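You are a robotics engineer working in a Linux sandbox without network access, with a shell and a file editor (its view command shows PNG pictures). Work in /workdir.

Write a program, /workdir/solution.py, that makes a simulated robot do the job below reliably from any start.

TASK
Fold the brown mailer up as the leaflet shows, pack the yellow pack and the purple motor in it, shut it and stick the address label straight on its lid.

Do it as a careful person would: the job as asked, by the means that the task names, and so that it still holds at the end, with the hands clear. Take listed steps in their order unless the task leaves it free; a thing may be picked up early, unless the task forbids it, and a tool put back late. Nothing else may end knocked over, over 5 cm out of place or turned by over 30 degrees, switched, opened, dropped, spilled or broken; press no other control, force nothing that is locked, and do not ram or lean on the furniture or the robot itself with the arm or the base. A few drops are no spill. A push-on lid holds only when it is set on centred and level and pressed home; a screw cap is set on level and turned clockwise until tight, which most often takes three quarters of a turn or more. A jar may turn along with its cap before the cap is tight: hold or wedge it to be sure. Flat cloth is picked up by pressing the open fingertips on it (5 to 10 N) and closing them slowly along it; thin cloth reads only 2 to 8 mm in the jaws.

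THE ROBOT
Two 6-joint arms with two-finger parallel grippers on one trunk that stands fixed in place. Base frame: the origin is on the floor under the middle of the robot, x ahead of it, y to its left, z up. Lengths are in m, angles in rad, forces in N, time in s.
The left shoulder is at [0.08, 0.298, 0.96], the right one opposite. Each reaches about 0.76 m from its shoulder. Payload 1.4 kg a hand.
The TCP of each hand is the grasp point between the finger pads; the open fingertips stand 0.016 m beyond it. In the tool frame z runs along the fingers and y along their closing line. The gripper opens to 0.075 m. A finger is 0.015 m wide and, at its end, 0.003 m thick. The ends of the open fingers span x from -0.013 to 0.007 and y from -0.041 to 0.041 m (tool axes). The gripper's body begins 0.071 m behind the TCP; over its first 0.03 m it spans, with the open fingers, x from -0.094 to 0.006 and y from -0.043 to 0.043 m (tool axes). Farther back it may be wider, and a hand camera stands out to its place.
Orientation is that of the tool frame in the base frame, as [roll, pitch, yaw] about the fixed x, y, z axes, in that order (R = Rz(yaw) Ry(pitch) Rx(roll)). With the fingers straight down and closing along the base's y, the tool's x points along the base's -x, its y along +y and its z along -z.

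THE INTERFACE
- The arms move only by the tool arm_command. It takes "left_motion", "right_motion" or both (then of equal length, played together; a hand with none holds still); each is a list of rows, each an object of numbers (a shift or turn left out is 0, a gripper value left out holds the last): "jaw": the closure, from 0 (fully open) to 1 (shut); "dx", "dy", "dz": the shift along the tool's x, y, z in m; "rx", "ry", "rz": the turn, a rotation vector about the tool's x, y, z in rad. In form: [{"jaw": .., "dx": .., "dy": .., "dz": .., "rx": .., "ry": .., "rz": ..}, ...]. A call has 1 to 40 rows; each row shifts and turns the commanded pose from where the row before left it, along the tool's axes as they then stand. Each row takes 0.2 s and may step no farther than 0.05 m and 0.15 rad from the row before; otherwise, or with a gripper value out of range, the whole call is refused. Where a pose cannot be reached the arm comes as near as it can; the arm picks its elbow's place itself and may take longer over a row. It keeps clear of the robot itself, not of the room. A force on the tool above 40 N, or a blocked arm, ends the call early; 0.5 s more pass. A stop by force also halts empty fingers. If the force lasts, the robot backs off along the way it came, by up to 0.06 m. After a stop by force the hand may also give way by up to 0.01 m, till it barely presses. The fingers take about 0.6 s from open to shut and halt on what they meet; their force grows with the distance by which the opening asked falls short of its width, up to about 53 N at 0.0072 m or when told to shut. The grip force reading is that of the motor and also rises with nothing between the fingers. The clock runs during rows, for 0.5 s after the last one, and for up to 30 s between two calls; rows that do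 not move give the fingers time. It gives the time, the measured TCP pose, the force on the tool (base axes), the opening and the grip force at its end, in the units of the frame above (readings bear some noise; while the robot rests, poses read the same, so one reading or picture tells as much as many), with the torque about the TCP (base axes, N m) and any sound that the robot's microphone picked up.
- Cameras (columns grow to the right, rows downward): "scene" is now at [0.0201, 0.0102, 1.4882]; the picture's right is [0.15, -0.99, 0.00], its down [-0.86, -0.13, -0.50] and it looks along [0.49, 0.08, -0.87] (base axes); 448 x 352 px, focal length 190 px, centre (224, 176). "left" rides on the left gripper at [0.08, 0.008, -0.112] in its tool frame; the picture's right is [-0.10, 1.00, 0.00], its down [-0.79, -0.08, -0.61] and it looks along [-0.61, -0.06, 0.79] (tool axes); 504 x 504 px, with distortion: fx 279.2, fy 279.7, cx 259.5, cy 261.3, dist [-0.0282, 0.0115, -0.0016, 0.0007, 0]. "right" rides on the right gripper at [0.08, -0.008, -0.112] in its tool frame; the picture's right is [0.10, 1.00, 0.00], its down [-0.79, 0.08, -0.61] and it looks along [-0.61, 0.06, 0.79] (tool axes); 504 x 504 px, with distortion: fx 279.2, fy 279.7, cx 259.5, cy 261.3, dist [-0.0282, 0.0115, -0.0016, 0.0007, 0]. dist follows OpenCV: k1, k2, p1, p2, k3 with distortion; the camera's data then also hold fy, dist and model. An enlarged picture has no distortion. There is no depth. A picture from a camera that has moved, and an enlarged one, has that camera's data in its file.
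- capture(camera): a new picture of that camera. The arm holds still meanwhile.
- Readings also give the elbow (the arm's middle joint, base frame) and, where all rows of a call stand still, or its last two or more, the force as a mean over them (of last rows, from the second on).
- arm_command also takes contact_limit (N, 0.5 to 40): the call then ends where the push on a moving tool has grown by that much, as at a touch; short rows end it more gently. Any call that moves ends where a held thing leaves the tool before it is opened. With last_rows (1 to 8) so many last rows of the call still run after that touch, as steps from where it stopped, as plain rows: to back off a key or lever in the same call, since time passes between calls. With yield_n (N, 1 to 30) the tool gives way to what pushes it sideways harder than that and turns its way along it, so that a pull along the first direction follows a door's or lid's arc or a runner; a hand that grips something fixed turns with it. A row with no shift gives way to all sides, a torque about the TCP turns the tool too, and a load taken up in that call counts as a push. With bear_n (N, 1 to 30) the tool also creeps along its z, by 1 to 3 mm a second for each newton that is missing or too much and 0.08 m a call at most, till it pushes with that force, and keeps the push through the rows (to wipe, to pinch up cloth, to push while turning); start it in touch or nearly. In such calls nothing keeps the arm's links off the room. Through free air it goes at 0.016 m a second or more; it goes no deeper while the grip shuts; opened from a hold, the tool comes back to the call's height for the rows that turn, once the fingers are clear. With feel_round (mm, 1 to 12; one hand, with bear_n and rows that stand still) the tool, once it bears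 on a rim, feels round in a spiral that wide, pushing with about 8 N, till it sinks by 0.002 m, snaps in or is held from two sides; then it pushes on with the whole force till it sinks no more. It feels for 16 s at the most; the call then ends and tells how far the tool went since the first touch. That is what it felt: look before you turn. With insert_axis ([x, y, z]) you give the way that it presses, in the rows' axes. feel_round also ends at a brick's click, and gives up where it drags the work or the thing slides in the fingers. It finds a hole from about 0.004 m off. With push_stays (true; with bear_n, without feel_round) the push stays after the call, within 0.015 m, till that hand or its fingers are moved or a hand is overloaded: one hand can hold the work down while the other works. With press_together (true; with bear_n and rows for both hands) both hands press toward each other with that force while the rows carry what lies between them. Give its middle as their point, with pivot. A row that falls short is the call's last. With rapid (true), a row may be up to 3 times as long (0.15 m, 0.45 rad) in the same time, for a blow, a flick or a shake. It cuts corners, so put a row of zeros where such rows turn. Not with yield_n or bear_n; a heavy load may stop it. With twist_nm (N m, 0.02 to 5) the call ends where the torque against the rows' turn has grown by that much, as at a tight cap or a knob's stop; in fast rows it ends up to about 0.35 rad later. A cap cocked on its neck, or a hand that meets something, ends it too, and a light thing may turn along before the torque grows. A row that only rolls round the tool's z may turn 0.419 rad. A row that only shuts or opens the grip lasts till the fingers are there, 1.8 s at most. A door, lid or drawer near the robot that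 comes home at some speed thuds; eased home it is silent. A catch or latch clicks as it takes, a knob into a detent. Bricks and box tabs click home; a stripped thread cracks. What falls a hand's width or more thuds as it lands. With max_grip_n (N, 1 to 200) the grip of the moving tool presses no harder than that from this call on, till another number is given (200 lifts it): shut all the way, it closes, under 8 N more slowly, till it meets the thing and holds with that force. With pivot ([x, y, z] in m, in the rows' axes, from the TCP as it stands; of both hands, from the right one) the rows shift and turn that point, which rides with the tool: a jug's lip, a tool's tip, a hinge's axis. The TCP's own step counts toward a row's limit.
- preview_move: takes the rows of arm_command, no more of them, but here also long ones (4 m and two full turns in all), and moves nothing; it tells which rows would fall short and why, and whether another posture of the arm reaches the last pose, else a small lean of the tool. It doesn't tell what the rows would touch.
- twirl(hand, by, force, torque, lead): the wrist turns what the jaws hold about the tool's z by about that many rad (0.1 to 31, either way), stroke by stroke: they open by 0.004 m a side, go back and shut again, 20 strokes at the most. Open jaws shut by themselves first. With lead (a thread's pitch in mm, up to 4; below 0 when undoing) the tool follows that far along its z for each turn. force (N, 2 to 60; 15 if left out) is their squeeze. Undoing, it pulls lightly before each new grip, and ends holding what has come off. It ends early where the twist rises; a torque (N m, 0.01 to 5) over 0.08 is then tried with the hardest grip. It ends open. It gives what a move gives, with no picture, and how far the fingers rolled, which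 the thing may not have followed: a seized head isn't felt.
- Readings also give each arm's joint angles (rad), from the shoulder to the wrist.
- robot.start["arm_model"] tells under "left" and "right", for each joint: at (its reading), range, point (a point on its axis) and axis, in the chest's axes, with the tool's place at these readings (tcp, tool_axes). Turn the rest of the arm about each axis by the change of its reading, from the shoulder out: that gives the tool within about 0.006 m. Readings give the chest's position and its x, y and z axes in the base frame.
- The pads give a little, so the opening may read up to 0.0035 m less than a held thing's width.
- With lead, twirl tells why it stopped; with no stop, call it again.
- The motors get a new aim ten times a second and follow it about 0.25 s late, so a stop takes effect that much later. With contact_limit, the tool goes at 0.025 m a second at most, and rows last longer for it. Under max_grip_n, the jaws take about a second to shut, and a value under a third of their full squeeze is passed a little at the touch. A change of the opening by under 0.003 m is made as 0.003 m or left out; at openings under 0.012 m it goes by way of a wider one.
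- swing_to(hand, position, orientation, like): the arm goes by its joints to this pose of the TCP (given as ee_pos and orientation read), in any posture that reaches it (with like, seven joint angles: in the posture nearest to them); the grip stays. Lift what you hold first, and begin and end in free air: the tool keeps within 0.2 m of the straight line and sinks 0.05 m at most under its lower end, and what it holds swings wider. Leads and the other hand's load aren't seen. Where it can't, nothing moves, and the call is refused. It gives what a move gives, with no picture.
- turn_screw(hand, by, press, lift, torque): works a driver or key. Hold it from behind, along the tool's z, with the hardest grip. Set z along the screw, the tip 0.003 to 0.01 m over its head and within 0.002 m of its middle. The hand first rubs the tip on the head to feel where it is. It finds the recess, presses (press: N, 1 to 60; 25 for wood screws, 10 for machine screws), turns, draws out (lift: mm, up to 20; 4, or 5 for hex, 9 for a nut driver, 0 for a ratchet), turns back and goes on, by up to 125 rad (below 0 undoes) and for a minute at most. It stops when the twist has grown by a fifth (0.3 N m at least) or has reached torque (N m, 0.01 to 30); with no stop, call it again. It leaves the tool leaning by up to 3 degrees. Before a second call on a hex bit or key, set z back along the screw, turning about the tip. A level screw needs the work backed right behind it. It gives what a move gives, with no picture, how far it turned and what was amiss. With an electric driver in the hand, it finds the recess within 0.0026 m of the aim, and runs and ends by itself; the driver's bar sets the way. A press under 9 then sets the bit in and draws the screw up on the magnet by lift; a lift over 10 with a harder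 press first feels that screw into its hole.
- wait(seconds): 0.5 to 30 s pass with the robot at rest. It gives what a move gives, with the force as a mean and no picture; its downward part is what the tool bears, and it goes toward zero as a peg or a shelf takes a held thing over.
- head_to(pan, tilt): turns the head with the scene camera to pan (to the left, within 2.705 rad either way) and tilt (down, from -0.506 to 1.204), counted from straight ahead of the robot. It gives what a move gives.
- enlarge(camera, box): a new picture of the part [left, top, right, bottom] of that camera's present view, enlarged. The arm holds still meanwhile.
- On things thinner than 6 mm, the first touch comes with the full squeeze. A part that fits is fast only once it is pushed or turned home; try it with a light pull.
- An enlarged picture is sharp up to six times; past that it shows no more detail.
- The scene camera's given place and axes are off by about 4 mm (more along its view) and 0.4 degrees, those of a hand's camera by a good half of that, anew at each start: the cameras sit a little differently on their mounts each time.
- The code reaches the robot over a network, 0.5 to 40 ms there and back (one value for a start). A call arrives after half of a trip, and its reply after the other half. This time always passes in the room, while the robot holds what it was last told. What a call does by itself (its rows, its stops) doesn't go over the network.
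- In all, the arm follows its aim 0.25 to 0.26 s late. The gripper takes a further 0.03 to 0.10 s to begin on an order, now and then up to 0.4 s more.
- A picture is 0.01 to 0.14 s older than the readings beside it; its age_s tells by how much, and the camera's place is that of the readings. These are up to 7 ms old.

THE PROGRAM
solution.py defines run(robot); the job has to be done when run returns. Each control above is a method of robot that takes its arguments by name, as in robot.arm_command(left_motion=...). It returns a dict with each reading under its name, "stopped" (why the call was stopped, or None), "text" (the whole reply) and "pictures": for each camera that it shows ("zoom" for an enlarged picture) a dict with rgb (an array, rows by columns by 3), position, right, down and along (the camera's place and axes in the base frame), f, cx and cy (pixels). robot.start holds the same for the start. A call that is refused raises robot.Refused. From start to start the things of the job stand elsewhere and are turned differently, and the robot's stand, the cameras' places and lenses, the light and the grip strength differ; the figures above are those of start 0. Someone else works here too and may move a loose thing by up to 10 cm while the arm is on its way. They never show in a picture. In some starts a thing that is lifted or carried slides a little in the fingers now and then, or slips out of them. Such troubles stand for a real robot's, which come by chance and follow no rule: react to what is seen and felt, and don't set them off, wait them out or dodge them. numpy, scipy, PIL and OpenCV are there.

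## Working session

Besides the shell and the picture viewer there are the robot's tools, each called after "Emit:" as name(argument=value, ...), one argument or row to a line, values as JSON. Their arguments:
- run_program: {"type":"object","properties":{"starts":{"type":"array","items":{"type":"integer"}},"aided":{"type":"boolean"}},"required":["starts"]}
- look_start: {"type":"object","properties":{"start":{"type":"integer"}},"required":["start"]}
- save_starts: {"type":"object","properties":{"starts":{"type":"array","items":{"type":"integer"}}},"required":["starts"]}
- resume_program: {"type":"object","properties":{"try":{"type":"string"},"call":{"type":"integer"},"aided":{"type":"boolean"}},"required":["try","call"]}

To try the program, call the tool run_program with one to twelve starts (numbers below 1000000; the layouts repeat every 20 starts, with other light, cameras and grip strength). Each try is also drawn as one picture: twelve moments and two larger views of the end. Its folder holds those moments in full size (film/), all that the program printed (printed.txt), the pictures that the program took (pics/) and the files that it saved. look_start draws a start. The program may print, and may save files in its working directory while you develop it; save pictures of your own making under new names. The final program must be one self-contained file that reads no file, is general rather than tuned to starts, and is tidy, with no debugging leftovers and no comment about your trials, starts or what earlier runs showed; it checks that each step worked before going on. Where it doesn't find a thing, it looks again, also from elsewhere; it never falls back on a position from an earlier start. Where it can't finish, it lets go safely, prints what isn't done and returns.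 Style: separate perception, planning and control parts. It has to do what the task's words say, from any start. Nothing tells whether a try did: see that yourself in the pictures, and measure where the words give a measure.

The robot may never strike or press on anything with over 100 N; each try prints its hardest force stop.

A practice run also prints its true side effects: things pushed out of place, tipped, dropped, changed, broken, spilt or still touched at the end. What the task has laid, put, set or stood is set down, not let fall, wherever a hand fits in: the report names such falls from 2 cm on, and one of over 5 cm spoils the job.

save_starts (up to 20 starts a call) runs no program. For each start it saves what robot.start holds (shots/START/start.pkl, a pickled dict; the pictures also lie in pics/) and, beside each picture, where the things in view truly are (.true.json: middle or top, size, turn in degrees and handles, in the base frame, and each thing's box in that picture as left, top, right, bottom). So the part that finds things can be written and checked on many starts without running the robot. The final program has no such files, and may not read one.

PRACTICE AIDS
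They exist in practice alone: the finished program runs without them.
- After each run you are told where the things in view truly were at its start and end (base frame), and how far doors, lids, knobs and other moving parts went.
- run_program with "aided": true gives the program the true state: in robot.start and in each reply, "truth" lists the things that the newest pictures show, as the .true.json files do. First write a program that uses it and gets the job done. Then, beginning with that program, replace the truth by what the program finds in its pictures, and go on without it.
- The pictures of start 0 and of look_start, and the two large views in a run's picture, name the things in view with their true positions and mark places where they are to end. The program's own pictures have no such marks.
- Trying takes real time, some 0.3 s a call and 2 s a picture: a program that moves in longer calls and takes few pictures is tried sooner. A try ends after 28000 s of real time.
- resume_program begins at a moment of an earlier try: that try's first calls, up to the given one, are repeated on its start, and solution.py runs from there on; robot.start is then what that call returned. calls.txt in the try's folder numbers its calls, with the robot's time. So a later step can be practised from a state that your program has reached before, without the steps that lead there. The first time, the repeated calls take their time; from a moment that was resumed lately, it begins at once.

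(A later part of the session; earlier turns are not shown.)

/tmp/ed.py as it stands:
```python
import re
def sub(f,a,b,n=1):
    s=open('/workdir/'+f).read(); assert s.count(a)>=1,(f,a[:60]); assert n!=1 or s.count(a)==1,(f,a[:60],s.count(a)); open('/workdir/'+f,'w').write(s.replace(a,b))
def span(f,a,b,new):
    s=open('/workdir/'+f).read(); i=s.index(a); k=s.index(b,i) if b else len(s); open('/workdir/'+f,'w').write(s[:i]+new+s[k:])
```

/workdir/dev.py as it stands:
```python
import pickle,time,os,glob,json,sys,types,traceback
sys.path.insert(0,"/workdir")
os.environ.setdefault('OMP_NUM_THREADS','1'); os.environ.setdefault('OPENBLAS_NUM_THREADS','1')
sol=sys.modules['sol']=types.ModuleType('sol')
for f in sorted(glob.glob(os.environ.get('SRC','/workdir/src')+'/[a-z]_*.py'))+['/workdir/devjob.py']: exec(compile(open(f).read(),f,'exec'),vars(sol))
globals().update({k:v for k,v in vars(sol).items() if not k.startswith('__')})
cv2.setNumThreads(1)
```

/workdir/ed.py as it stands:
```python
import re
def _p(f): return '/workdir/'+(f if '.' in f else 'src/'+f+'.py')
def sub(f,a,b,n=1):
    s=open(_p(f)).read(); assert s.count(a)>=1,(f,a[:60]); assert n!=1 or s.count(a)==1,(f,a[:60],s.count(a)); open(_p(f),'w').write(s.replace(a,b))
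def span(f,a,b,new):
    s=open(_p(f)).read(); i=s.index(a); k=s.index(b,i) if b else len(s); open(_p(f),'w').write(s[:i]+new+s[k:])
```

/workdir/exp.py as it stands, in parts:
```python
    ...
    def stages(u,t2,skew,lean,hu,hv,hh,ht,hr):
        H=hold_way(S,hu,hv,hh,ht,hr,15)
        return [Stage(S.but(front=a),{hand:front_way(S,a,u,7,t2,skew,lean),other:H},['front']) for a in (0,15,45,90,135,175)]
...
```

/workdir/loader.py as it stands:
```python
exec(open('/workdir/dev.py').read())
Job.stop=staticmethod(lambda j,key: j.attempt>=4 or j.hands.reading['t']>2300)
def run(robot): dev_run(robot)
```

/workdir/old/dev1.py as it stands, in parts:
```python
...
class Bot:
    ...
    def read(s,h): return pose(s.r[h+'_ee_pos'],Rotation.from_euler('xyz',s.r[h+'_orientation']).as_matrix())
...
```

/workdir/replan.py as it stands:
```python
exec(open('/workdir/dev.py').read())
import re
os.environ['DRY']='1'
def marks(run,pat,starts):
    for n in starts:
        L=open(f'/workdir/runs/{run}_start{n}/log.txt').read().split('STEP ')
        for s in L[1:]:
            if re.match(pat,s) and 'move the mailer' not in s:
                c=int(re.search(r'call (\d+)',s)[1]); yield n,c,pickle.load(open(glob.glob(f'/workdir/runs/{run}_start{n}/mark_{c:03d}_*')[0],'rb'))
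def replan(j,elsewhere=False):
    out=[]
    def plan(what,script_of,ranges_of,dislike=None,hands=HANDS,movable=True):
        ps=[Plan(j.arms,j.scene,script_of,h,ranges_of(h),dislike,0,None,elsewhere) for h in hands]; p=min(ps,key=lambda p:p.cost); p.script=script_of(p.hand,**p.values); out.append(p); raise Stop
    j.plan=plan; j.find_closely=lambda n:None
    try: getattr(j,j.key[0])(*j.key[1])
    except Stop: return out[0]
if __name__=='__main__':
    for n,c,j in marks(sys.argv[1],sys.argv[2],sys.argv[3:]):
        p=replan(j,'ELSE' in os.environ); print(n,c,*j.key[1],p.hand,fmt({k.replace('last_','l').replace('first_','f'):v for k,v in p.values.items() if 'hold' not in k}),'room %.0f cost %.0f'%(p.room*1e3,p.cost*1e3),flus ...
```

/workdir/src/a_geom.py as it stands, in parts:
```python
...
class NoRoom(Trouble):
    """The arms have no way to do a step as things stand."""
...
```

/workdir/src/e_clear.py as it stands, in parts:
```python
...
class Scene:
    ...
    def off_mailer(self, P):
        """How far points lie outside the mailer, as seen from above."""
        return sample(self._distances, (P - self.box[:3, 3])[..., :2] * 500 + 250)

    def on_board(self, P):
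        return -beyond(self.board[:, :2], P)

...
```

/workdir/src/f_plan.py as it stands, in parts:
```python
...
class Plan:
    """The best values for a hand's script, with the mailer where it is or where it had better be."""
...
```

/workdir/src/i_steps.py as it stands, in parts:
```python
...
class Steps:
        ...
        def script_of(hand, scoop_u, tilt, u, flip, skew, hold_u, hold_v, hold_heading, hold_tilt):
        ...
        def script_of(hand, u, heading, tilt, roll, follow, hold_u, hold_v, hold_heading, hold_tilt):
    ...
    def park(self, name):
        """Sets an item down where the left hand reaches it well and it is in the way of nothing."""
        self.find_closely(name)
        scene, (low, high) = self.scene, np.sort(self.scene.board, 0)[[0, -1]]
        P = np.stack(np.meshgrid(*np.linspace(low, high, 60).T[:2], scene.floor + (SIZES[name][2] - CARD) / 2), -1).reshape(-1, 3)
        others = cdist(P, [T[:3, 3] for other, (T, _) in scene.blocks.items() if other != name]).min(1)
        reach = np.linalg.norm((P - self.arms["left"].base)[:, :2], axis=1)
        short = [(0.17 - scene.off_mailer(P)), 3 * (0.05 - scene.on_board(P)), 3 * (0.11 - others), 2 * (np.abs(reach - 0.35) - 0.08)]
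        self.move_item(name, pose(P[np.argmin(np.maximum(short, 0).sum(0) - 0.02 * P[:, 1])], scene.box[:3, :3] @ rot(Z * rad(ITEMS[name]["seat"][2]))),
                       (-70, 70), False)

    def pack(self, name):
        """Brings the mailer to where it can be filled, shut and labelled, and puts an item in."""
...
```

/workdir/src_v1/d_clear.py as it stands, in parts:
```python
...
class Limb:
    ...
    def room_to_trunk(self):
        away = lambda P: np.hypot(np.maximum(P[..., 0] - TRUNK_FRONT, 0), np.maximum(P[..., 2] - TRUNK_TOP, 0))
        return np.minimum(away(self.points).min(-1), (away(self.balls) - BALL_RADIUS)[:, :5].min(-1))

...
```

```bash
cd /workdir && grep -H "plan.* room -\?[012] " runs/08[568]_*/log.txt | sed -E 's/runs.(.*)_start([0-9]+).log.txt: +plan ([a-zA-Z ]*) (left|right).* (room .*)/\1 \2 \3 \5/' | cut -c1-70 | sort -k3,5 | head -50; python - <<'E'
from ed import *
sub('e_clear','''        away = lambda P: np.hypot(np.maximum(P[..., 0] - TRUNK_FRONT, 0), np.maximum(P[..., 2] - TRUNK_TOP, 0))
''','''        def away(P):
            ahead, above = P[..., 0] - TRUNK_FRONT, P[..., 2] - TRUNK_TOP
            return np.hypot(ahead.clip(0), above.clip(0)) + np.maximum(ahead, above).clip(None, 0)
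''')
sub('i_steps','''        short = [(0.17 - scene.off_mailer(P)), 3 * (0.05 - scene.on_board(P)), 3 * (0.11 - others), 2 * (np.abs(reach - 0.35) - 0.08)]
''','''        short = [0.17 - scene.off_mailer(P), 3 * (0.05 - scene.on_board(P)), 3 * (0.11 - others),
                 2 * (np.abs(reach - 0.36) - 0.06), 2 * (TRUNK_FRONT + 0.21 - P[:, 0])]
''')
E
cat > t16.py <<'E'
"""park, then pack: rooms"""
exec(open('replan.py').read().split("if __name__")[0])
for d in sorted(glob.glob('runs/088_*')+glob.glob('runs/086_*'))[int(sys.argv[1])::2]:
  for name in ITEMS:
    for n,c,j in list(marks(d[5:8],'pack %s try 0'%name,[d.split('start')[1]]))[:1]:
      out=[]
      def plan(what,script_of,ranges_of,dislike=None,hands=HANDS,movable=True):
        p=Plan(j.arms,j.scene,script_of,'left',ranges_of('left'),dislike,0,None); out.append(p); return script_of('left',**p.values)
      def perform(s): j.scene=s.stages[-2].scene
      j.plan,j.perform,j.find_closely=plan,perform,lambda n:None; j.carry=lambda m:(_ for _ in ()).throw(NoRoom())
      j.park(name); at=j.scene.blocks[name][0][:2,3]; j.pack(name)
      print(n,name,(at*1e3).round(),'turn %.0f'%out[0].values['turn'],[round(p.room*1e3) for p in out],end=' | ',flush=True)
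  print()
E
(timeout 560 python t16.py 0 > /tmp/a0 & timeout 560 python t16.py 1 > /tmp/a1; wait); cat /tmp/a0 /tmp/a1
```

```text
085 20910 fold the back wall room 1 cost 91 15s 
085 30002 fold the back wall room 0 cost 109 15s ELSEWHERE 464 58 -30.
086 40970 fold the back wall room 1 cost 131 11s 
088 50216 fold the back wall room 2 cost 75 10s 
088 51130 fold the back wall room 1 cost 88 9s 
runs/085_start20607/log.txt:  plan fold the back_earL left hold_u=0.03
runs/086_start40001/log.txt:  plan fold the back_earL left hold_u=0.03
runs/086_start40245/log.txt:  plan fold the back_earL left hold_u=0.04
runs/086_start40757/log.txt:  plan fold the back_earL left hold_u=0.04
runs/086_start40862/log.txt:  plan fold the back_earL left hold_u=0.02
runs/088_start51183/log.txt:  plan fold the back_earL left hold_u=0.05
runs/085_start20607/log.txt:  plan fold the back_earR right hold_u=0.0
runs/085_start20910/log.txt:  plan fold the back_earR right hold_u=0.0
runs/085_start30026/log.txt:  plan fold the back_earR right hold_u=0.0
runs/086_start40001/log.txt:  plan fold the back_earR right hold_u=0.0
runs/086_start40124/log.txt:  plan fold the back_earR right hold_u=0.0
runs/088_start50193/log.txt:  plan fold the back_earR right hold_u=0.0
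runs/088_start51074/log.txt:  plan fold the back_earR right hold_u=0.0
runs/088_start51098/log.txt:  plan fold the back_earR right hold_u=0.0
runs/088_start51159/log.txt:  plan fold the back_earR right hold_u=0.0
085 20607 fold the tuck flap room -1 cost 24 4s 
085 21213 fold the tuck flap room -1 cost 35 3s 
085 30011 fold the tuck flap room 0 cost 20 4s 
085 30040 fold the tuck flap room -2 cost 43 5s 
085 30043 fold the tuck flap room 1 cost 28 3s 
086 40368 fold the tuck flap room 2 cost 16 4s 
086 40514 fold the tuck flap room -2 cost 30 4s 
086 40635 fold the tuck flap room -2 cost 27 4s 
086 40862 fold the tuck flap room 2 cost 17 3s 
086 41099 fold the tuck flap room 2 cost 17 4s 
088 50193 fold the tuck flap room 0 cost 24 2s 
088 51028 fold the tuck flap room 2 cost 15 3s 
088 51161 fold the tuck flap room -1 cost 31 2s 
088 51183 fold the tuck flap room -1 cost 25 3s 
086 40124 fold the wingR room 2 cost 148 9s 
086 40124 move the motor room 0 cost 57 2s 
088 51004 move the motor room 0 cost 72 1s 
088 51004 move the motor room 0 cost 72 2s 
088 51004 move the motor room 0 cost 73 1s 
088 51004 move the motor room 0 cost 77 1s 
088 51183 move the motor room 0 cost 63 1s 
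085 8198 move the pack room 1 cost 28 2s 
086 41100 move the pack room -2 cost 59 2s 
086 41100 move the pack room 0 cost 48 2s 
086 41100 move the pack room 2 cost 44 2s 
086 41100 move the pack room 2 cost 44 2s 
086 41100 move the pack room 2 cost 45 2s 
086 41100 move the pack room 2 cost 46 2s 
086 41100 move the pack room 2 cost 46 2s 
088 51098 move the pack room 0 cost 30 1s 
40001 pack [386. 303.] turn -0 [14, 6] | 
40245 pack [383. 379.] turn 0 [30, 6] | 40245 motor [383. 379.] turn -21 [-1, 8] | 
40492 pack [400. 398.] turn 0 [20, 6] | 40492 motor [386. 398.] turn 0 [18, 7] | 
40635 pack [380. 397.] turn 0 [17, 7] | 40635 motor [380. 468.] turn 0 [19, 7] | 
40862 pack [386. 446.] turn -0 [19, 6] | 40862 motor [386. 446.] turn 0 [16, 7] | 
41099 pack [460. 288.] turn 0 [19, 6] | 41099 motor [382. 288.] turn -0 [18, 5] | 
50193 pack [387. 510.] turn -0 [19, 7] | 50193 motor [387. 510.] turn -34 [19, 7] | 
51004 pack [381. 553.] turn 0 [19, 7] | 51004 motor [381. 553.] turn -36 [13, 7] | 
51052 pack [393. 394.] turn -0 [24, 7] | 51052 motor [386. 394.] turn -0 [18, 7] | 
51098 pack [377. 188.] turn 10 [17, 6] | 51098 motor [384. 302.] turn -0 [19, 7] | 
51130 pack [379. 292.] turn 0 [30, 7] | 51130 motor [386. 406.] turn 0 [19, 9] | 
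51161 pack [393. 307.] turn 0 [19, 6] | 51161 motor [393. 307.] turn -70 [13, 8] | 
40124 pack [387. 553.] turn -0 [19, 7] | 40124 motor [387. 553.] turn -38 [14, 6] | 
40368 pack [469. 392.] turn -0 [26, 6] | 40368 motor [384. 392.] turn 0 [19, 7] | 
40514 pack [378. 235.] turn 0 [25, 6] | 40514 motor [385. 350.] turn 0 [19, 8] | 
40757 pack [384. 206.] turn -25 [19, 6] | 40757 motor [384. 306.] turn -0 [19, 7] | 
40970 pack [383. 288.] turn -0 [30, 6] | 40970 motor [383. 402.] turn -0 [19, 6] | 
41100 pack [383. 323.] turn 0 [22, 7] | 
50216 pack [382. 541.] turn 0 [20, 7] | 50216 motor [382. 541.] turn -0 [19, 7] | 
51028 pack [470. 382.] turn 0 [28, 7] | 51028 motor [385. 382.] turn -0 [19, 8] | 
51074 pack [377. 235.] turn -0 [21, 4] | 51074 motor [384. 350.] turn -0 [19, 4] | 
51115 pack [381. 398.] turn -1 [17, 7] | 51115 motor [381. 470.] turn 0 [18, 7] | 
51159 pack [459. 294.] turn 0 [23, 6] | 51159 motor [381. 294.] turn -0 [18, 7] | 
51183 pack [382. 351.] turn 0 [19, 6] | 51183 motor [382. 351.] turn 0 [2, 7] | 
```

```bash
cd /workdir && ls && wc -l src/*.py && cat solution.py
```

```text
a.txt
allplan.py
b.txt
build.py
ca.py
cal3.pkl
cal9.pkl
col.py
col2.pkl
col2.py
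col3.npy
col3.py
dev.py
devjob.py
dry.py
e1.py
e2.py
e3.py
e4.py
e5.py
e6.py
ear.sh
ed.py
errors72.pkl
exp.py
final.py
it.py
kin.py
last.sh
lg.sh
loader.py
log.txt
mont.py
mv.py
o1.txt
o2.txt
o3.py
o4.py
o5.py
o6.py
o7.py
old
ov.sh
pics
pv.py
replan.py
runs
sc.py
shots
sol_dev.py
sol_main.py
solution.py
src
src_v1
src_v2
src_v3
src_v4
src_v5
src_v6
src_v7
st.sh
start0
sx.sh
t10.py
t11.py
t12.py
t13.py
t14.py
t15.py
t16.py
t2.py
t3.py
t4.py
t5.py
t6.py
t7.py
t8.py
t9.py
tl.py
top.py
tv.py
v
vis0.py
vt.py
why.py
wing.sh
zm.py
   148 src/a_geom.py
   123 src/b_arm.py
    63 src/c_box.py
   369 src/d_see.py
   223 src/e_clear.py
   256 src/f_plan.py
   104 src/g_moves.py
   239 src/h_ctrl.py
   811 src/i_steps.py
   309 src/j_job.py
  2645 total
exec(open('/workdir/loader.py').read())
_shut=Job.shut_lid
def shut_lid(s):
    y=s.scene.board[:,1].mean(); Job.trace=('shut_lid',) if y<0.11 else ()
    if y<0.02 and s.attempt==0:
        _perform=s.perform
        def perform(script):
            if len(script.stages)>12:
                for st in script.stages[4:9]: w=st.ways[script.hand]; w.opening=w.opening+0.012; w.T=shifted(w.T,-0.006*s.scene.box[:3,1])
                log('  FORCED')
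            _perform(script)
        s.perform=perform
    try: _shut(s)
    finally: vars(s).pop('perform',None)
Job.shut_lid=shut_lid
```

```bash
cd /workdir && grep -n "^    def \|^def \|^class " src/i_steps.py src/j_job.py src/h_ctrl.py src/g_moves.py | cut -c1-150
```

```text
src/i_steps.py:6:class Steps:
src/i_steps.py:7:    def plan(self, what, script_of, ranges_of, dislike=None, hands=HANDS, movable=True):
src/i_steps.py:28:    def perform(self, script):
src/i_steps.py:51:    def home_bearing(self, hand):
src/i_steps.py:56:    def stance(self, hand, prefix="", tilt=(0, 48)):
src/i_steps.py:61:    def pin(self, hand, tilt=(-35, 48)):
src/i_steps.py:66:    def gape(self):
src/i_steps.py:70:    def arrived(self, hand, within, otherwise):
src/i_steps.py:76:    def gripped(self, hand, what):
src/i_steps.py:83:    def raise_front(self, top):
src/i_steps.py:153:    def press_flat(self, script, work, hold, force, panel="base"):
src/i_steps.py:163:    def sweep(self, script, name, at, angles, away, dwell, or_else=lambda angle: ()):
src/i_steps.py:177:    def crease_front(self, top=144):
src/i_steps.py:200:    def crease_back(self, top=147):
src/i_steps.py:240:    def bear_on(self, hand, w, wall, torque=0.82):
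src/i_steps.py:253:    def hold_front(self, script, work, hold_u, hold_skew, hold_flip, upright=88):
src/i_steps.py:275:    def fold_ear(self, wall, tag, top=156):
src/i_steps.py:303:    def set_back_wall(self, goal):
src/i_steps.py:328:    def flatten_wing(self, tag):
src/i_steps.py:352:    def roll_side(self, tag):
src/i_steps.py:436:    def stroke_home(self, hand, tag, home, inward):
src/i_steps.py:451:    def clicked(self, tag):
src/i_steps.py:456:    def seat_side(self, tag):
src/i_steps.py:477:    def turn_blank(self):
src/i_steps.py:509:    def carry(self, move):
src/i_steps.py:536:    def move_item(self, name, goal, turns, inside):
src/i_steps.py:592:    def took(self, script, name, width):
src/i_steps.py:598:    def nudge(self, name):
src/i_steps.py:619:    def park(self, name):
src/i_steps.py:631:    def pack(self, name):
src/i_steps.py:649:    def fold_tuck(self, top=92):
src/i_steps.py:677:    def fold_wing(self, tag, top=165):
src/i_steps.py:700:    def shut_lid(self, bent=116):
src/i_steps.py:746:    def stick_label(self):
src/i_steps.py:792:    def smooth_label(self):
src/j_job.py:13:class Job(Steps):
src/j_job.py:16:    def __init__(self, robot):
src/j_job.py:25:    def aside(self, hand):
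src/j_job.py:29:    def clear_view(self):
src/j_job.py:36:    def prepare(self):
src/j_job.py:54:    def lay_still(self):
src/j_job.py:63:    def survey(self):
src/j_job.py:82:    def calibrate(self, hand):
src/j_job.py:106:    def doubts(self, worked):
src/j_job.py:114:    def view_mailer(self):
src/j_job.py:118:    def look(self, worked=(), or_else=()):
src/j_job.py:135:    def find(self, name, view):
src/j_job.py:145:    def find_closely(self, name):
src/j_job.py:155:    def check_unmoved(self):
src/j_job.py:163:    def confirm(self, hand, name, T):
src/j_job.py:176:    def rolled(self, tag):
src/j_job.py:179:    def astray(self, name):
src/j_job.py:185:    def next_fold(self):
src/j_job.py:215:    def next_step(self):
src/j_job.py:236:    def begin(self):
src/j_job.py:247:    def work(self):
src/j_job.py:274:    def left_undone(self):
src/j_job.py:283:    def let_go(self):
src/j_job.py:295:def report(trouble):
src/j_job.py:300:def run(robot):
src/h_ctrl.py:6:class Hands:
src/h_ctrl.py:9:    def __init__(self, robot, arms):
src/h_ctrl.py:16:    def call(self, control, **arguments):
src/h_ctrl.py:25:    def joints(self, hand):
src/h_ctrl.py:28:    def opening(self, hand):
src/h_ctrl.py:31:    def holds_something(self, hand):
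src/h_ctrl.py:34:    def pose(self, hand):
src/h_ctrl.py:38:    def limb(self, hand):
src/h_ctrl.py:41:    def miss(self, hand):
src/h_ctrl.py:46:    def pose_as_read(self, hand):
src/h_ctrl.py:49:    def take_as_it_stands(self, hand):
src/h_ctrl.py:53:    def _row(self, hand, poses, q, opening):
src/h_ctrl.py:61:    def _play(self, aims, carrying=False, **options):
src/h_ctrl.py:91:    def _fell_short(self, hand, before, aimed, shift, turn):
src/h_ctrl.py:99:    def make_sure(self, hand):
src/h_ctrl.py:107:    def follow(self, legs, **options):
src/h_ctrl.py:125:    def go(self, hand, *ways, step=0.02, **options):
src/h_ctrl.py:128:    def wait(self, seconds):
src/h_ctrl.py:132:    def _rows_needed(a, b, step):
src/h_ctrl.py:138:    def settle(self, hand, within=0.001):
src/h_ctrl.py:147:    def touch_down(self, hand):
src/h_ctrl.py:151:    def _joint_path(self, hand, goal, scene, other, load):
src/h_ctrl.py:169:    def travel(self, goals, scene, load=None):
src/h_ctrl.py:201:class Eyes:
src/h_ctrl.py:204:    def __init__(self, hands):
src/h_ctrl.py:208:    def turn_head(self, pan, tilt):
src/h_ctrl.py:212:    def zoom(self, P, margin):
src/h_ctrl.py:222:    def from_hand(self, hand):
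src/h_ctrl.py:229:    def _masked(self, view):
src/g_moves.py:26:def tip_reach(R, direction, opening=0.0):
src/g_moves.py:31:def pad(R, opening, direction):
src/g_moves.py:36:def straddling(box, u, v, heading, tilt, opening=0.06):
src/g_moves.py:42:def scooping(scene, u, R, opening, squeeze, lift, depth):
src/g_moves.py:50:def sweeping(frame, outline, u, v, R, push=0.0, parts=()):
src/g_moves.py:62:def lifting_lid(scene, u, v, R, push):
src/g_moves.py:69:def sparing_wing(w, scene, tag):
src/g_moves.py:81:def rectangle(u0, u1, v0, v1):
src/g_moves.py:85:def with_one_finger(shut, opening, direction):
src/g_moves.py:91:def pinching(frame, place, heading, flip, opening=0.0):
src/g_moves.py:98:def leaning(across, lean):
src/g_moves.py:103:def between(first, last, share):
```

```bash
cd /workdir && sed -n 1,82p src/i_steps.py && sed -n 150,176p src/i_steps.py && sed -n 645,811p src/i_steps.py
```

```text
# ======================================================================================
# The job, step by step
# ======================================================================================
class Steps:
    def plan(self, what, script_of, ranges_of, dislike=None, hands=HANDS, movable=True):
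        """The script for a piece of work, with the working hand and the values that leave the most room.

        Where it is much easier with the mailer elsewhere, the mailer is taken there instead."""
        def best(elsewhere):
            plans = [Plan(self.arms, self.scene, script_of, hand, ranges_of(hand), dislike, self.attempt,
                          self.hints.get((what, hand, self.attempt)), elsewhere) for hand in hands]
            self.hints.update({(what, plan.hand, self.attempt): plan.values for plan in plans})
            return self.chosen(what, min(plans, key=lambda plan: plan.cost), elsewhere)

        here = best(False)
        if movable and here.room < 0.008 + 0.004 * self.attempt and self.relocations[what, self.attempt] < 1 + 2 * (here.room < 0):
            there = best(True)
            if there.cost < 0.7 * here.cost and there.room > -0.002:
                self.relocations[what, self.attempt] += 1
                self.carry(there.move)
                raise Postponed
        if here.room < -0.002 - 0.0015 * self.attempt:
            raise NoRoom("no room to " + what)
        return script_of(here.hand, **here.values)

    def perform(self, script):
        self.script = script
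        self.hands.sounds.clear()
        self.hands.travel(script.stages[0].ways, self.scene, script.stages[0].load)
        self.check_unmoved()
        legs = []
        stages = [stage for stage in script.stages[1:] if stage.step]
        for stage in stages:
            if stage.free:
                self.hands.travel({hand: w for hand, w in stage.ways.items() if w is not self.hands.way[hand]}, stage.scene, stage.load)
                continue
            legs.append((stage.ways, stage.step))
            if stage.pause is not None or stage.settle or stage is stages[-1]:
                self.hands.follow(legs, **({"max_grip_n": stage.grip} if stage.grip else {}))
                legs, self.scene = [], stage.scene
                if stage.settle:
                    self.hands.settle(script.hand)
                if stage.pause:
                    self.hands.wait(stage.pause)
                self.note(stage)
                if stage.check:
                    stage.check()

    def home_bearing(self, hand):
        """The direction from the mailer to an arm's foot, in the mailer's frame."""
        u, v, _ = apply(inv(self.scene.box), self.arms[hand].base)
        return np.degrees(np.arctan2(v, u))

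    def stance(self, hand, prefix="", tilt=(0, 48)):
        """Ranges of heading, tilt and roll that suit an arm."""
        home = self.home_bearing(hand)
        return {prefix + "heading": (home + 50, home + 310), prefix + "tilt": tilt, prefix + "roll": (home - 125, home + 125)}

    def pin(self, hand, tilt=(-35, 48)):
        """Ranges of heading and tilt for the hand that holds the card down while this one works."""
        home = self.home_bearing(other_than(hand))
        return {"hold_heading": (home + 55, home + 305), "hold_tilt": tilt}

    def gape(self):
        """How wide the jaws come round the front wall, whose place is less sure while the blank can tip."""
        return 0.036 if "back" in self.done else 0.056

    def arrived(self, hand, within, otherwise):
        def check():
            if np.linalg.norm(self.hands.miss(hand)) > within:
                raise Trouble(otherwise)
        return check

    def gripped(self, hand, what):
        def check():
            if self.hands.opening(hand) < 0.0012:
                raise Trouble(f"the jaws missed the {what}")
        return check

    # ---- front and back wall ---------------------------------------------------------
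            **self.pin(hand, (-35, 52))), lambda scoop_u, u, hold_u, skew, **_:
            0.15 * abs(scoop_u - hold_u) + 0.1 * abs(scoop_u - u) + 0.01 * (abs(u) < 0.028) + 0.01 * (abs(scoop_u) < 0.022) + 1e-4 * abs(skew), movable=False))

    def press_flat(self, script, work, hold, force, panel="base"):
        """Stages that set the holding fingers on a panel, which may stand tipped, and press it down."""
        pressed, ends = script.scene, apply(hold.T, [(0, y * hold.opening / 2, TIP[2]) for y in (-1, 1)])
        rise = apply(self.scene.panel(panel) @ inv(pressed.panel(panel)), ends) - ends
        rise = np.where(rise[..., 0, 2:] > rise[..., 1, 2:], rise[..., 0, :], rise[..., 1, :])
        script.add(work, hold.moved(rise + 0.03 * Z), self.scene)
        script.via(None, hold.moved(rise + 0.004 * Z), step=0.015)
        script.via(None, hold.moved(0.002 * Z), step=0.012)
        script.via(None, hold.pushing(-force * Z), pressed, pause=0)

    def sweep(self, script, name, at, angles, away, dwell, or_else=lambda angle: ()):
        """Stages in which shut fingers bend a crease through these angles, hold it there and let it spring back."""
        scene, start, top = script.scene, angles[0], angles[-1]
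        end = SET_SHARE * top
        script.add(at(start))
        for k, angle in enumerate(angles[1:], 1):
            script.add(at(angle, np.clip((angle - start) / 30, 0, 1)), None, scene.but(**{name: angle}),
                       step=0.009, pause=dwell if angle == top else None)
            for angles_then in or_else(angle):
                script.or_else(**angles_then)
        for angle in np.linspace(top, end - 8, 5)[1:]:
            script.via(at(angle), step=0.03)
        script.add(at(end - 8).backed(away), None, scene.but(**{name: end}), step=0.03)

            self.clear_view()
            self.park(name)

    # ---- the lid ---------------------------------------------------------------------
    def fold_tuck(self, top=92):
        """Takes the tuck flap in the jaws and turns it over about its crease, bearing down on the upright lid."""
        scene = self.scene
        start = scene.angles["tuck"]

        def script_of(hand, u, slant, flip, reach):
            def at(angle, load=0.0):
                then = scene.but(tuck=angle)
                w = pinching(then.panel("tuck"), vec(side * u, 0.216 + reach, 0), -90 - side * slant, flip)
                hinge = apply(inv(w.T) @ then.panel("tuck"), np.array([0, 0.21, 0]))
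                return Way(w.T, 0, hinge, -load * then.panel("lid")[:3, 1]), None, then
            side, s = -self.arms[hand].side, Script(hand, scene, ["tuck"])
            grip = at(start)[0].opened(0.03)
            s.add(grip.backed(0.04))
            s.add(grip, pause=0)
            s.via(grip.opened(0), pause=0.5, check=self.gripped(hand, "tuck flap"))
            for angle in np.linspace(start, top, 6):
                s.add(*at(angle, 4))
            s.stages[-1].pause = 8
            s.via(*at(SET_SHARE * top, 1))
            done = at(SET_SHARE * top)[0].opened(0.03)
            s.via(done)
            s.add(done.backed(0.05))
            return s

        self.perform(self.plan("fold the tuck flap", script_of, lambda hand: dict(
            u=(0, 0.04), slant=(0, 60), flip=(-1, 1), reach=(0.025, 0.038))))

    def fold_wing(self, tag, top=165):
        """Pushes a wing over until it lies on the lid, so that it springs back to a little past square."""
        scene, name, side = self.scene, "wing" + tag, 1 if tag == "R" else -1
        angles = np.linspace(scene.angles[name] - 10, top, 8)
        parts = [part * (side, 1) for part in (rectangle(0.102, 0.128, 0.145, 0.185), rectangle(0.05, 0.092, 0.1165, 0.216),
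                                               rectangle(0.08, 0.128, 0.192, 0.21))]

        def script_of(hand, v, heading, tilt, roll, last_heading, last_tilt, last_roll, turn_at, **hold):
            def at(angle, load=0.0):
                stance = between((heading, tilt, roll), (last_heading, last_tilt, last_roll), np.clip(0.5 + (angle - turn_at) / 130, 0, 1))
                then = scene.but(lid=scene.angles["lid"] + 8 * load * cos(angle), **{name: angle})
                return sweeping(then.panel(name), OUTLINES[name], side * 0.112, v, scene.box[:3, :3] @ aim(*stance), load * 3, parts)
            s = Script(hand, scene, [name])
            _, release = self.hold_front(s, at(angles[0]).backed(0.06), **hold, upright=92)
            self.sweep(s, name, at, angles, 0.07, 8)
            release()
            return s

        self.perform(self.plan("fold the " + name, script_of, lambda hand: dict(
            **self.HOLD_FRONT, **self.stance(hand, tilt=(0, 70)), **self.stance(hand, "last_", (0, 75)), turn_at=(50, 110), v=(0.162, 0.172)),
            lambda v, heading, roll, last_heading, last_roll, tilt, last_tilt, **_:
            0.1 * (v - 0.16) + 1e-5 * (abs(heading - last_heading) + abs(roll - last_roll) + tilt + last_tilt), [HANDS[side > 0]]))

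    def shut_lid(self, bent=116):
        """Sets the open jaws astride the tuck's crease: one finger keeps the tuck bent while the other brings the lid
        down, until the tuck is inside the front wall."""
        scene = self.scene
        start, rest = scene.angles["lid"], scene.angles["tuck"]

        def script_of(hand, u, across, flip, first_lean):
            def tool(lean, opening, direction):
                R = rot(vec(rad(lean), 0, 0)) @ aim(0, across, 90 + 90 * np.sign(flip))
                return R, opening, pad(R, opening, direction) + vec(TIP_HALF_WIDTH * np.clip(-7 * R[..., 2, 0], -1, 1), 0, 0)

            def astride(lid, tuck, load=1.0, lever=0.038):
                turn, then = first_lean + 0.8 * np.clip(lid - 22, 0, 35), scene.but(lid=lid, tuck=tuck)
                under, tip = panel_pose("lid", then.angles), apply(panel_pose("tuck", then.angles), vec(0, 0.216 + lever, -CARD / 2))
                reach = (apply(inv(under), tip)[2] + CARD / 2) / cos(lid - np.mean(turn))
                force = load * vec(0, min(4.2 * sin(lid), 2.2), -max(4.2 * cos(lid), 3.2))
                return way(scene.box, tip + vec(u, 0, 0), *tool(turn, reach if tuck > 95 else 0.055, Y), force), None, then

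            def pressing(lid, turn, opening, force):
                then = scene.but(lid=lid, tuck=100)
                under = panel_pose("lid", then.angles)
                return way(scene.box, apply(under, vec(u, 0.18, -CARD / 2)), *tool(turn, opening, -Y), -force * Z), None, then

            s = Script(hand, scene, ["tuck", "lid", "wingL", "wingR", "front"])
            if start < 60:
                s.add(astride(start, rest - 10, 0, 0.043)[0].moved(0.03 * Z))
                s.add(*astride(start, rest, 0, 0.043), step=0.01)
                s.add(*astride(min(start + 6, 48), 92, 0.8, 0.04), step=0.01)
                for lid in (22, 34, 45, 56, 66):
                    s.add(*astride(max(lid, min(start + 6, 48)), bent), step=0.008)
            else:
                s.add(pressing(start - 20, 16, 0.044, 0)[0])
            s.add(*pressing(74, 16, 0.044, 5), step=0.004)
            s.add(*pressing(82, 8, 0.054, 5), step=0.004)
            s.add(*pressing(90, 4, 0.06, 6), step=0.004)
            s.add(*pressing(90, 4, 0.06, 12), pause=5)
            s.via(pressing(90, 4, 0.06, 0)[0], pause=0)
            for rise in (0.05, 0.115):
                s.add(pressing(90, 0, FULL_OPENING, 0)[0].moved(rise * Z), None, scene.but(lid=90, tuck=90))
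            return s

        self.perform(self.plan("shut the lid", script_of, lambda hand: dict(
            u=(-0.025, 0.025), across=(-35, 35), flip=(-1, 1), first_lean=(-8, 5)),
            lambda u, across, first_lean, **_: 0.1 * abs(u) + 2e-4 * abs(across) + 2e-4 * abs(first_lean + 4)))

    # ---- the label -------------------------------------------------------------------
    def stick_label(self):
        """Takes the label by the end that stands out of the feeder, peels it off and lays it on the lid, far end first."""
        if not self.label_grip:
            self.done.discard("label")
            self.find_closely("feeder")
        scene, label, hinge = self.scene, self.scene.blocks["feeder"][0] @ LABEL_ON_FEEDER, np.array([0, -0.012, 0])
        goal = scene.box @ LABEL_SEAT

        def script_of(hand, u, slant, skew, flip, last_slant, hold_heading, hold_tilt):
            def holding(frame, slant, lift=0.0, ahead=0.0):
                frame = frame @ pose([0, ahead, lift]) @ turn_about(hinge, vec(-rad(slant), 0, 0))
                return pinching(frame, place, 90 + skew, flip)
            place = vec(u, -0.031, 0)
            grip = pinching(label @ turn_about(place, vec(-rad(slant), 0, 0)), place, 90 + skew, flip, 0.03)
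            hold = straddling(goal @ pose(-CARD / 2 * Z), 0, 0.02, hold_heading, hold_tilt, 0.02)
            s = Script(hand, scene, ["feeder", "lid"], ["lid"])
            load = inv(holding(label, 0).T) @ label @ pose(0.01 * Y), np.array([0.06, 0.06, 0.02])
            if not self.label_grip:
                s.add(grip.backed(0.05))
                s.via(grip.backed(0.04), pause=0, check=lambda: self.confirm(hand, "feeder", scene.blocks["feeder"][0]))
                s.add(grip, step=0.01, settle=True)
                s.via(grip.opened(0.016))
                s.via(holding(label, slant), step=0.005, pause=0.5, check=lambda: self.done.add("label"))
                s.add(holding(label, slant, 0.03, 0.004), step=0.005)
                s.add(holding(label, slant, 0.085, 0.02), step=0.008, pause=0, check=lambda: self.label_grip.update(u=u, skew=skew, flip=flip))
            s.add(holding(goal, last_slant, 0.08), free=True, load=load)
            s.via(holding(goal, last_slant, 0.055 * sin(np.mean(last_slant)) + 0.025, 0.006), pause=0, check=self.check_unmoved)
            s.via(holding(goal, last_slant, 0.055 * sin(np.mean(last_slant)) + 0.008, 0.006), step=0.01, settle=True)
            laid = holding(goal, last_slant)
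            s.add(laid, step=0.005, pause=0, check=self.label_grip.clear)
            s.add(None, hold.moved(0.04 * Z), free=True)
            s.add(None, hold.moved(0.002 * Z), step=0.01, pause=0)
            s.add(None, hold.pushing(-8 * Z), pause=0)
            below = Way(laid.T, 0.014, pad(laid.T[..., :3, :3], 0.014, Z))
            below = below.moved(apply(laid.T, TIP) - laid.T[..., :3, 3] - turned(laid.T[..., :3, :3], below.point))
            s.via(below, pause=0)
            s.add(below.moved(-0.03 * goal[:3, 1]), step=0.004, pause=0)
            s.add(below.moved(-0.03 * goal[:3, 1]).backed(0.03), hold)
            s.via(None, hold.moved(0.05 * Z))
            return s

        self.perform(self.plan("stick the label on", script_of, lambda hand: dict(
            u=(-0.015, 0.015), slant=(15, 55), skew=(-60, 60), flip=(-1, 1), last_slant=(20, 50), **self.pin(hand, (0, 48)))
            | {name: (value, value) for name, value in self.label_grip.items()},
            lambda u, slant, skew, last_slant, **_: 0.1 * abs(u) + 2e-4 * (slant + last_slant) + 1e-4 * abs(skew), ["right"], False))

    def smooth_label(self):
        """Presses the label on, row by row from its far end, and with it the lid home."""
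        scene = self.scene
        label = scene.box @ pose(np.r_[apply(inv(scene.box), self.label[:3, 3])[:2], LABEL_SEAT[2, 3]])

        def script_of(hand, tilt, flip):
            s = Script(hand, scene, ["lid"])
            for v in np.linspace(0.03, -0.032, 5):
                R = aim(90, tilt, 90 * np.sign(flip))
                on = way(label, vec(0, v, tip_reach(R, Z)), R, 0.036)
                s.add(on.moved((0.025 if s.stages else 0.04) * Z))
                s.via(on.moved(0.002 * Z), step=0.01, pause=0)
                s.via(on.pushing(-12 * Z), pause=0.5)
                s.via(on)
                s.via(on.moved(0.025 * Z))
            return s

        self.perform(self.plan("press the label on", script_of, lambda hand: dict(tilt=(-10, 35), flip=(-1, 1)),
                               lambda tilt, **_: 1e-4 * abs(tilt), movable=False))
        self.done.add("smoothed")
```

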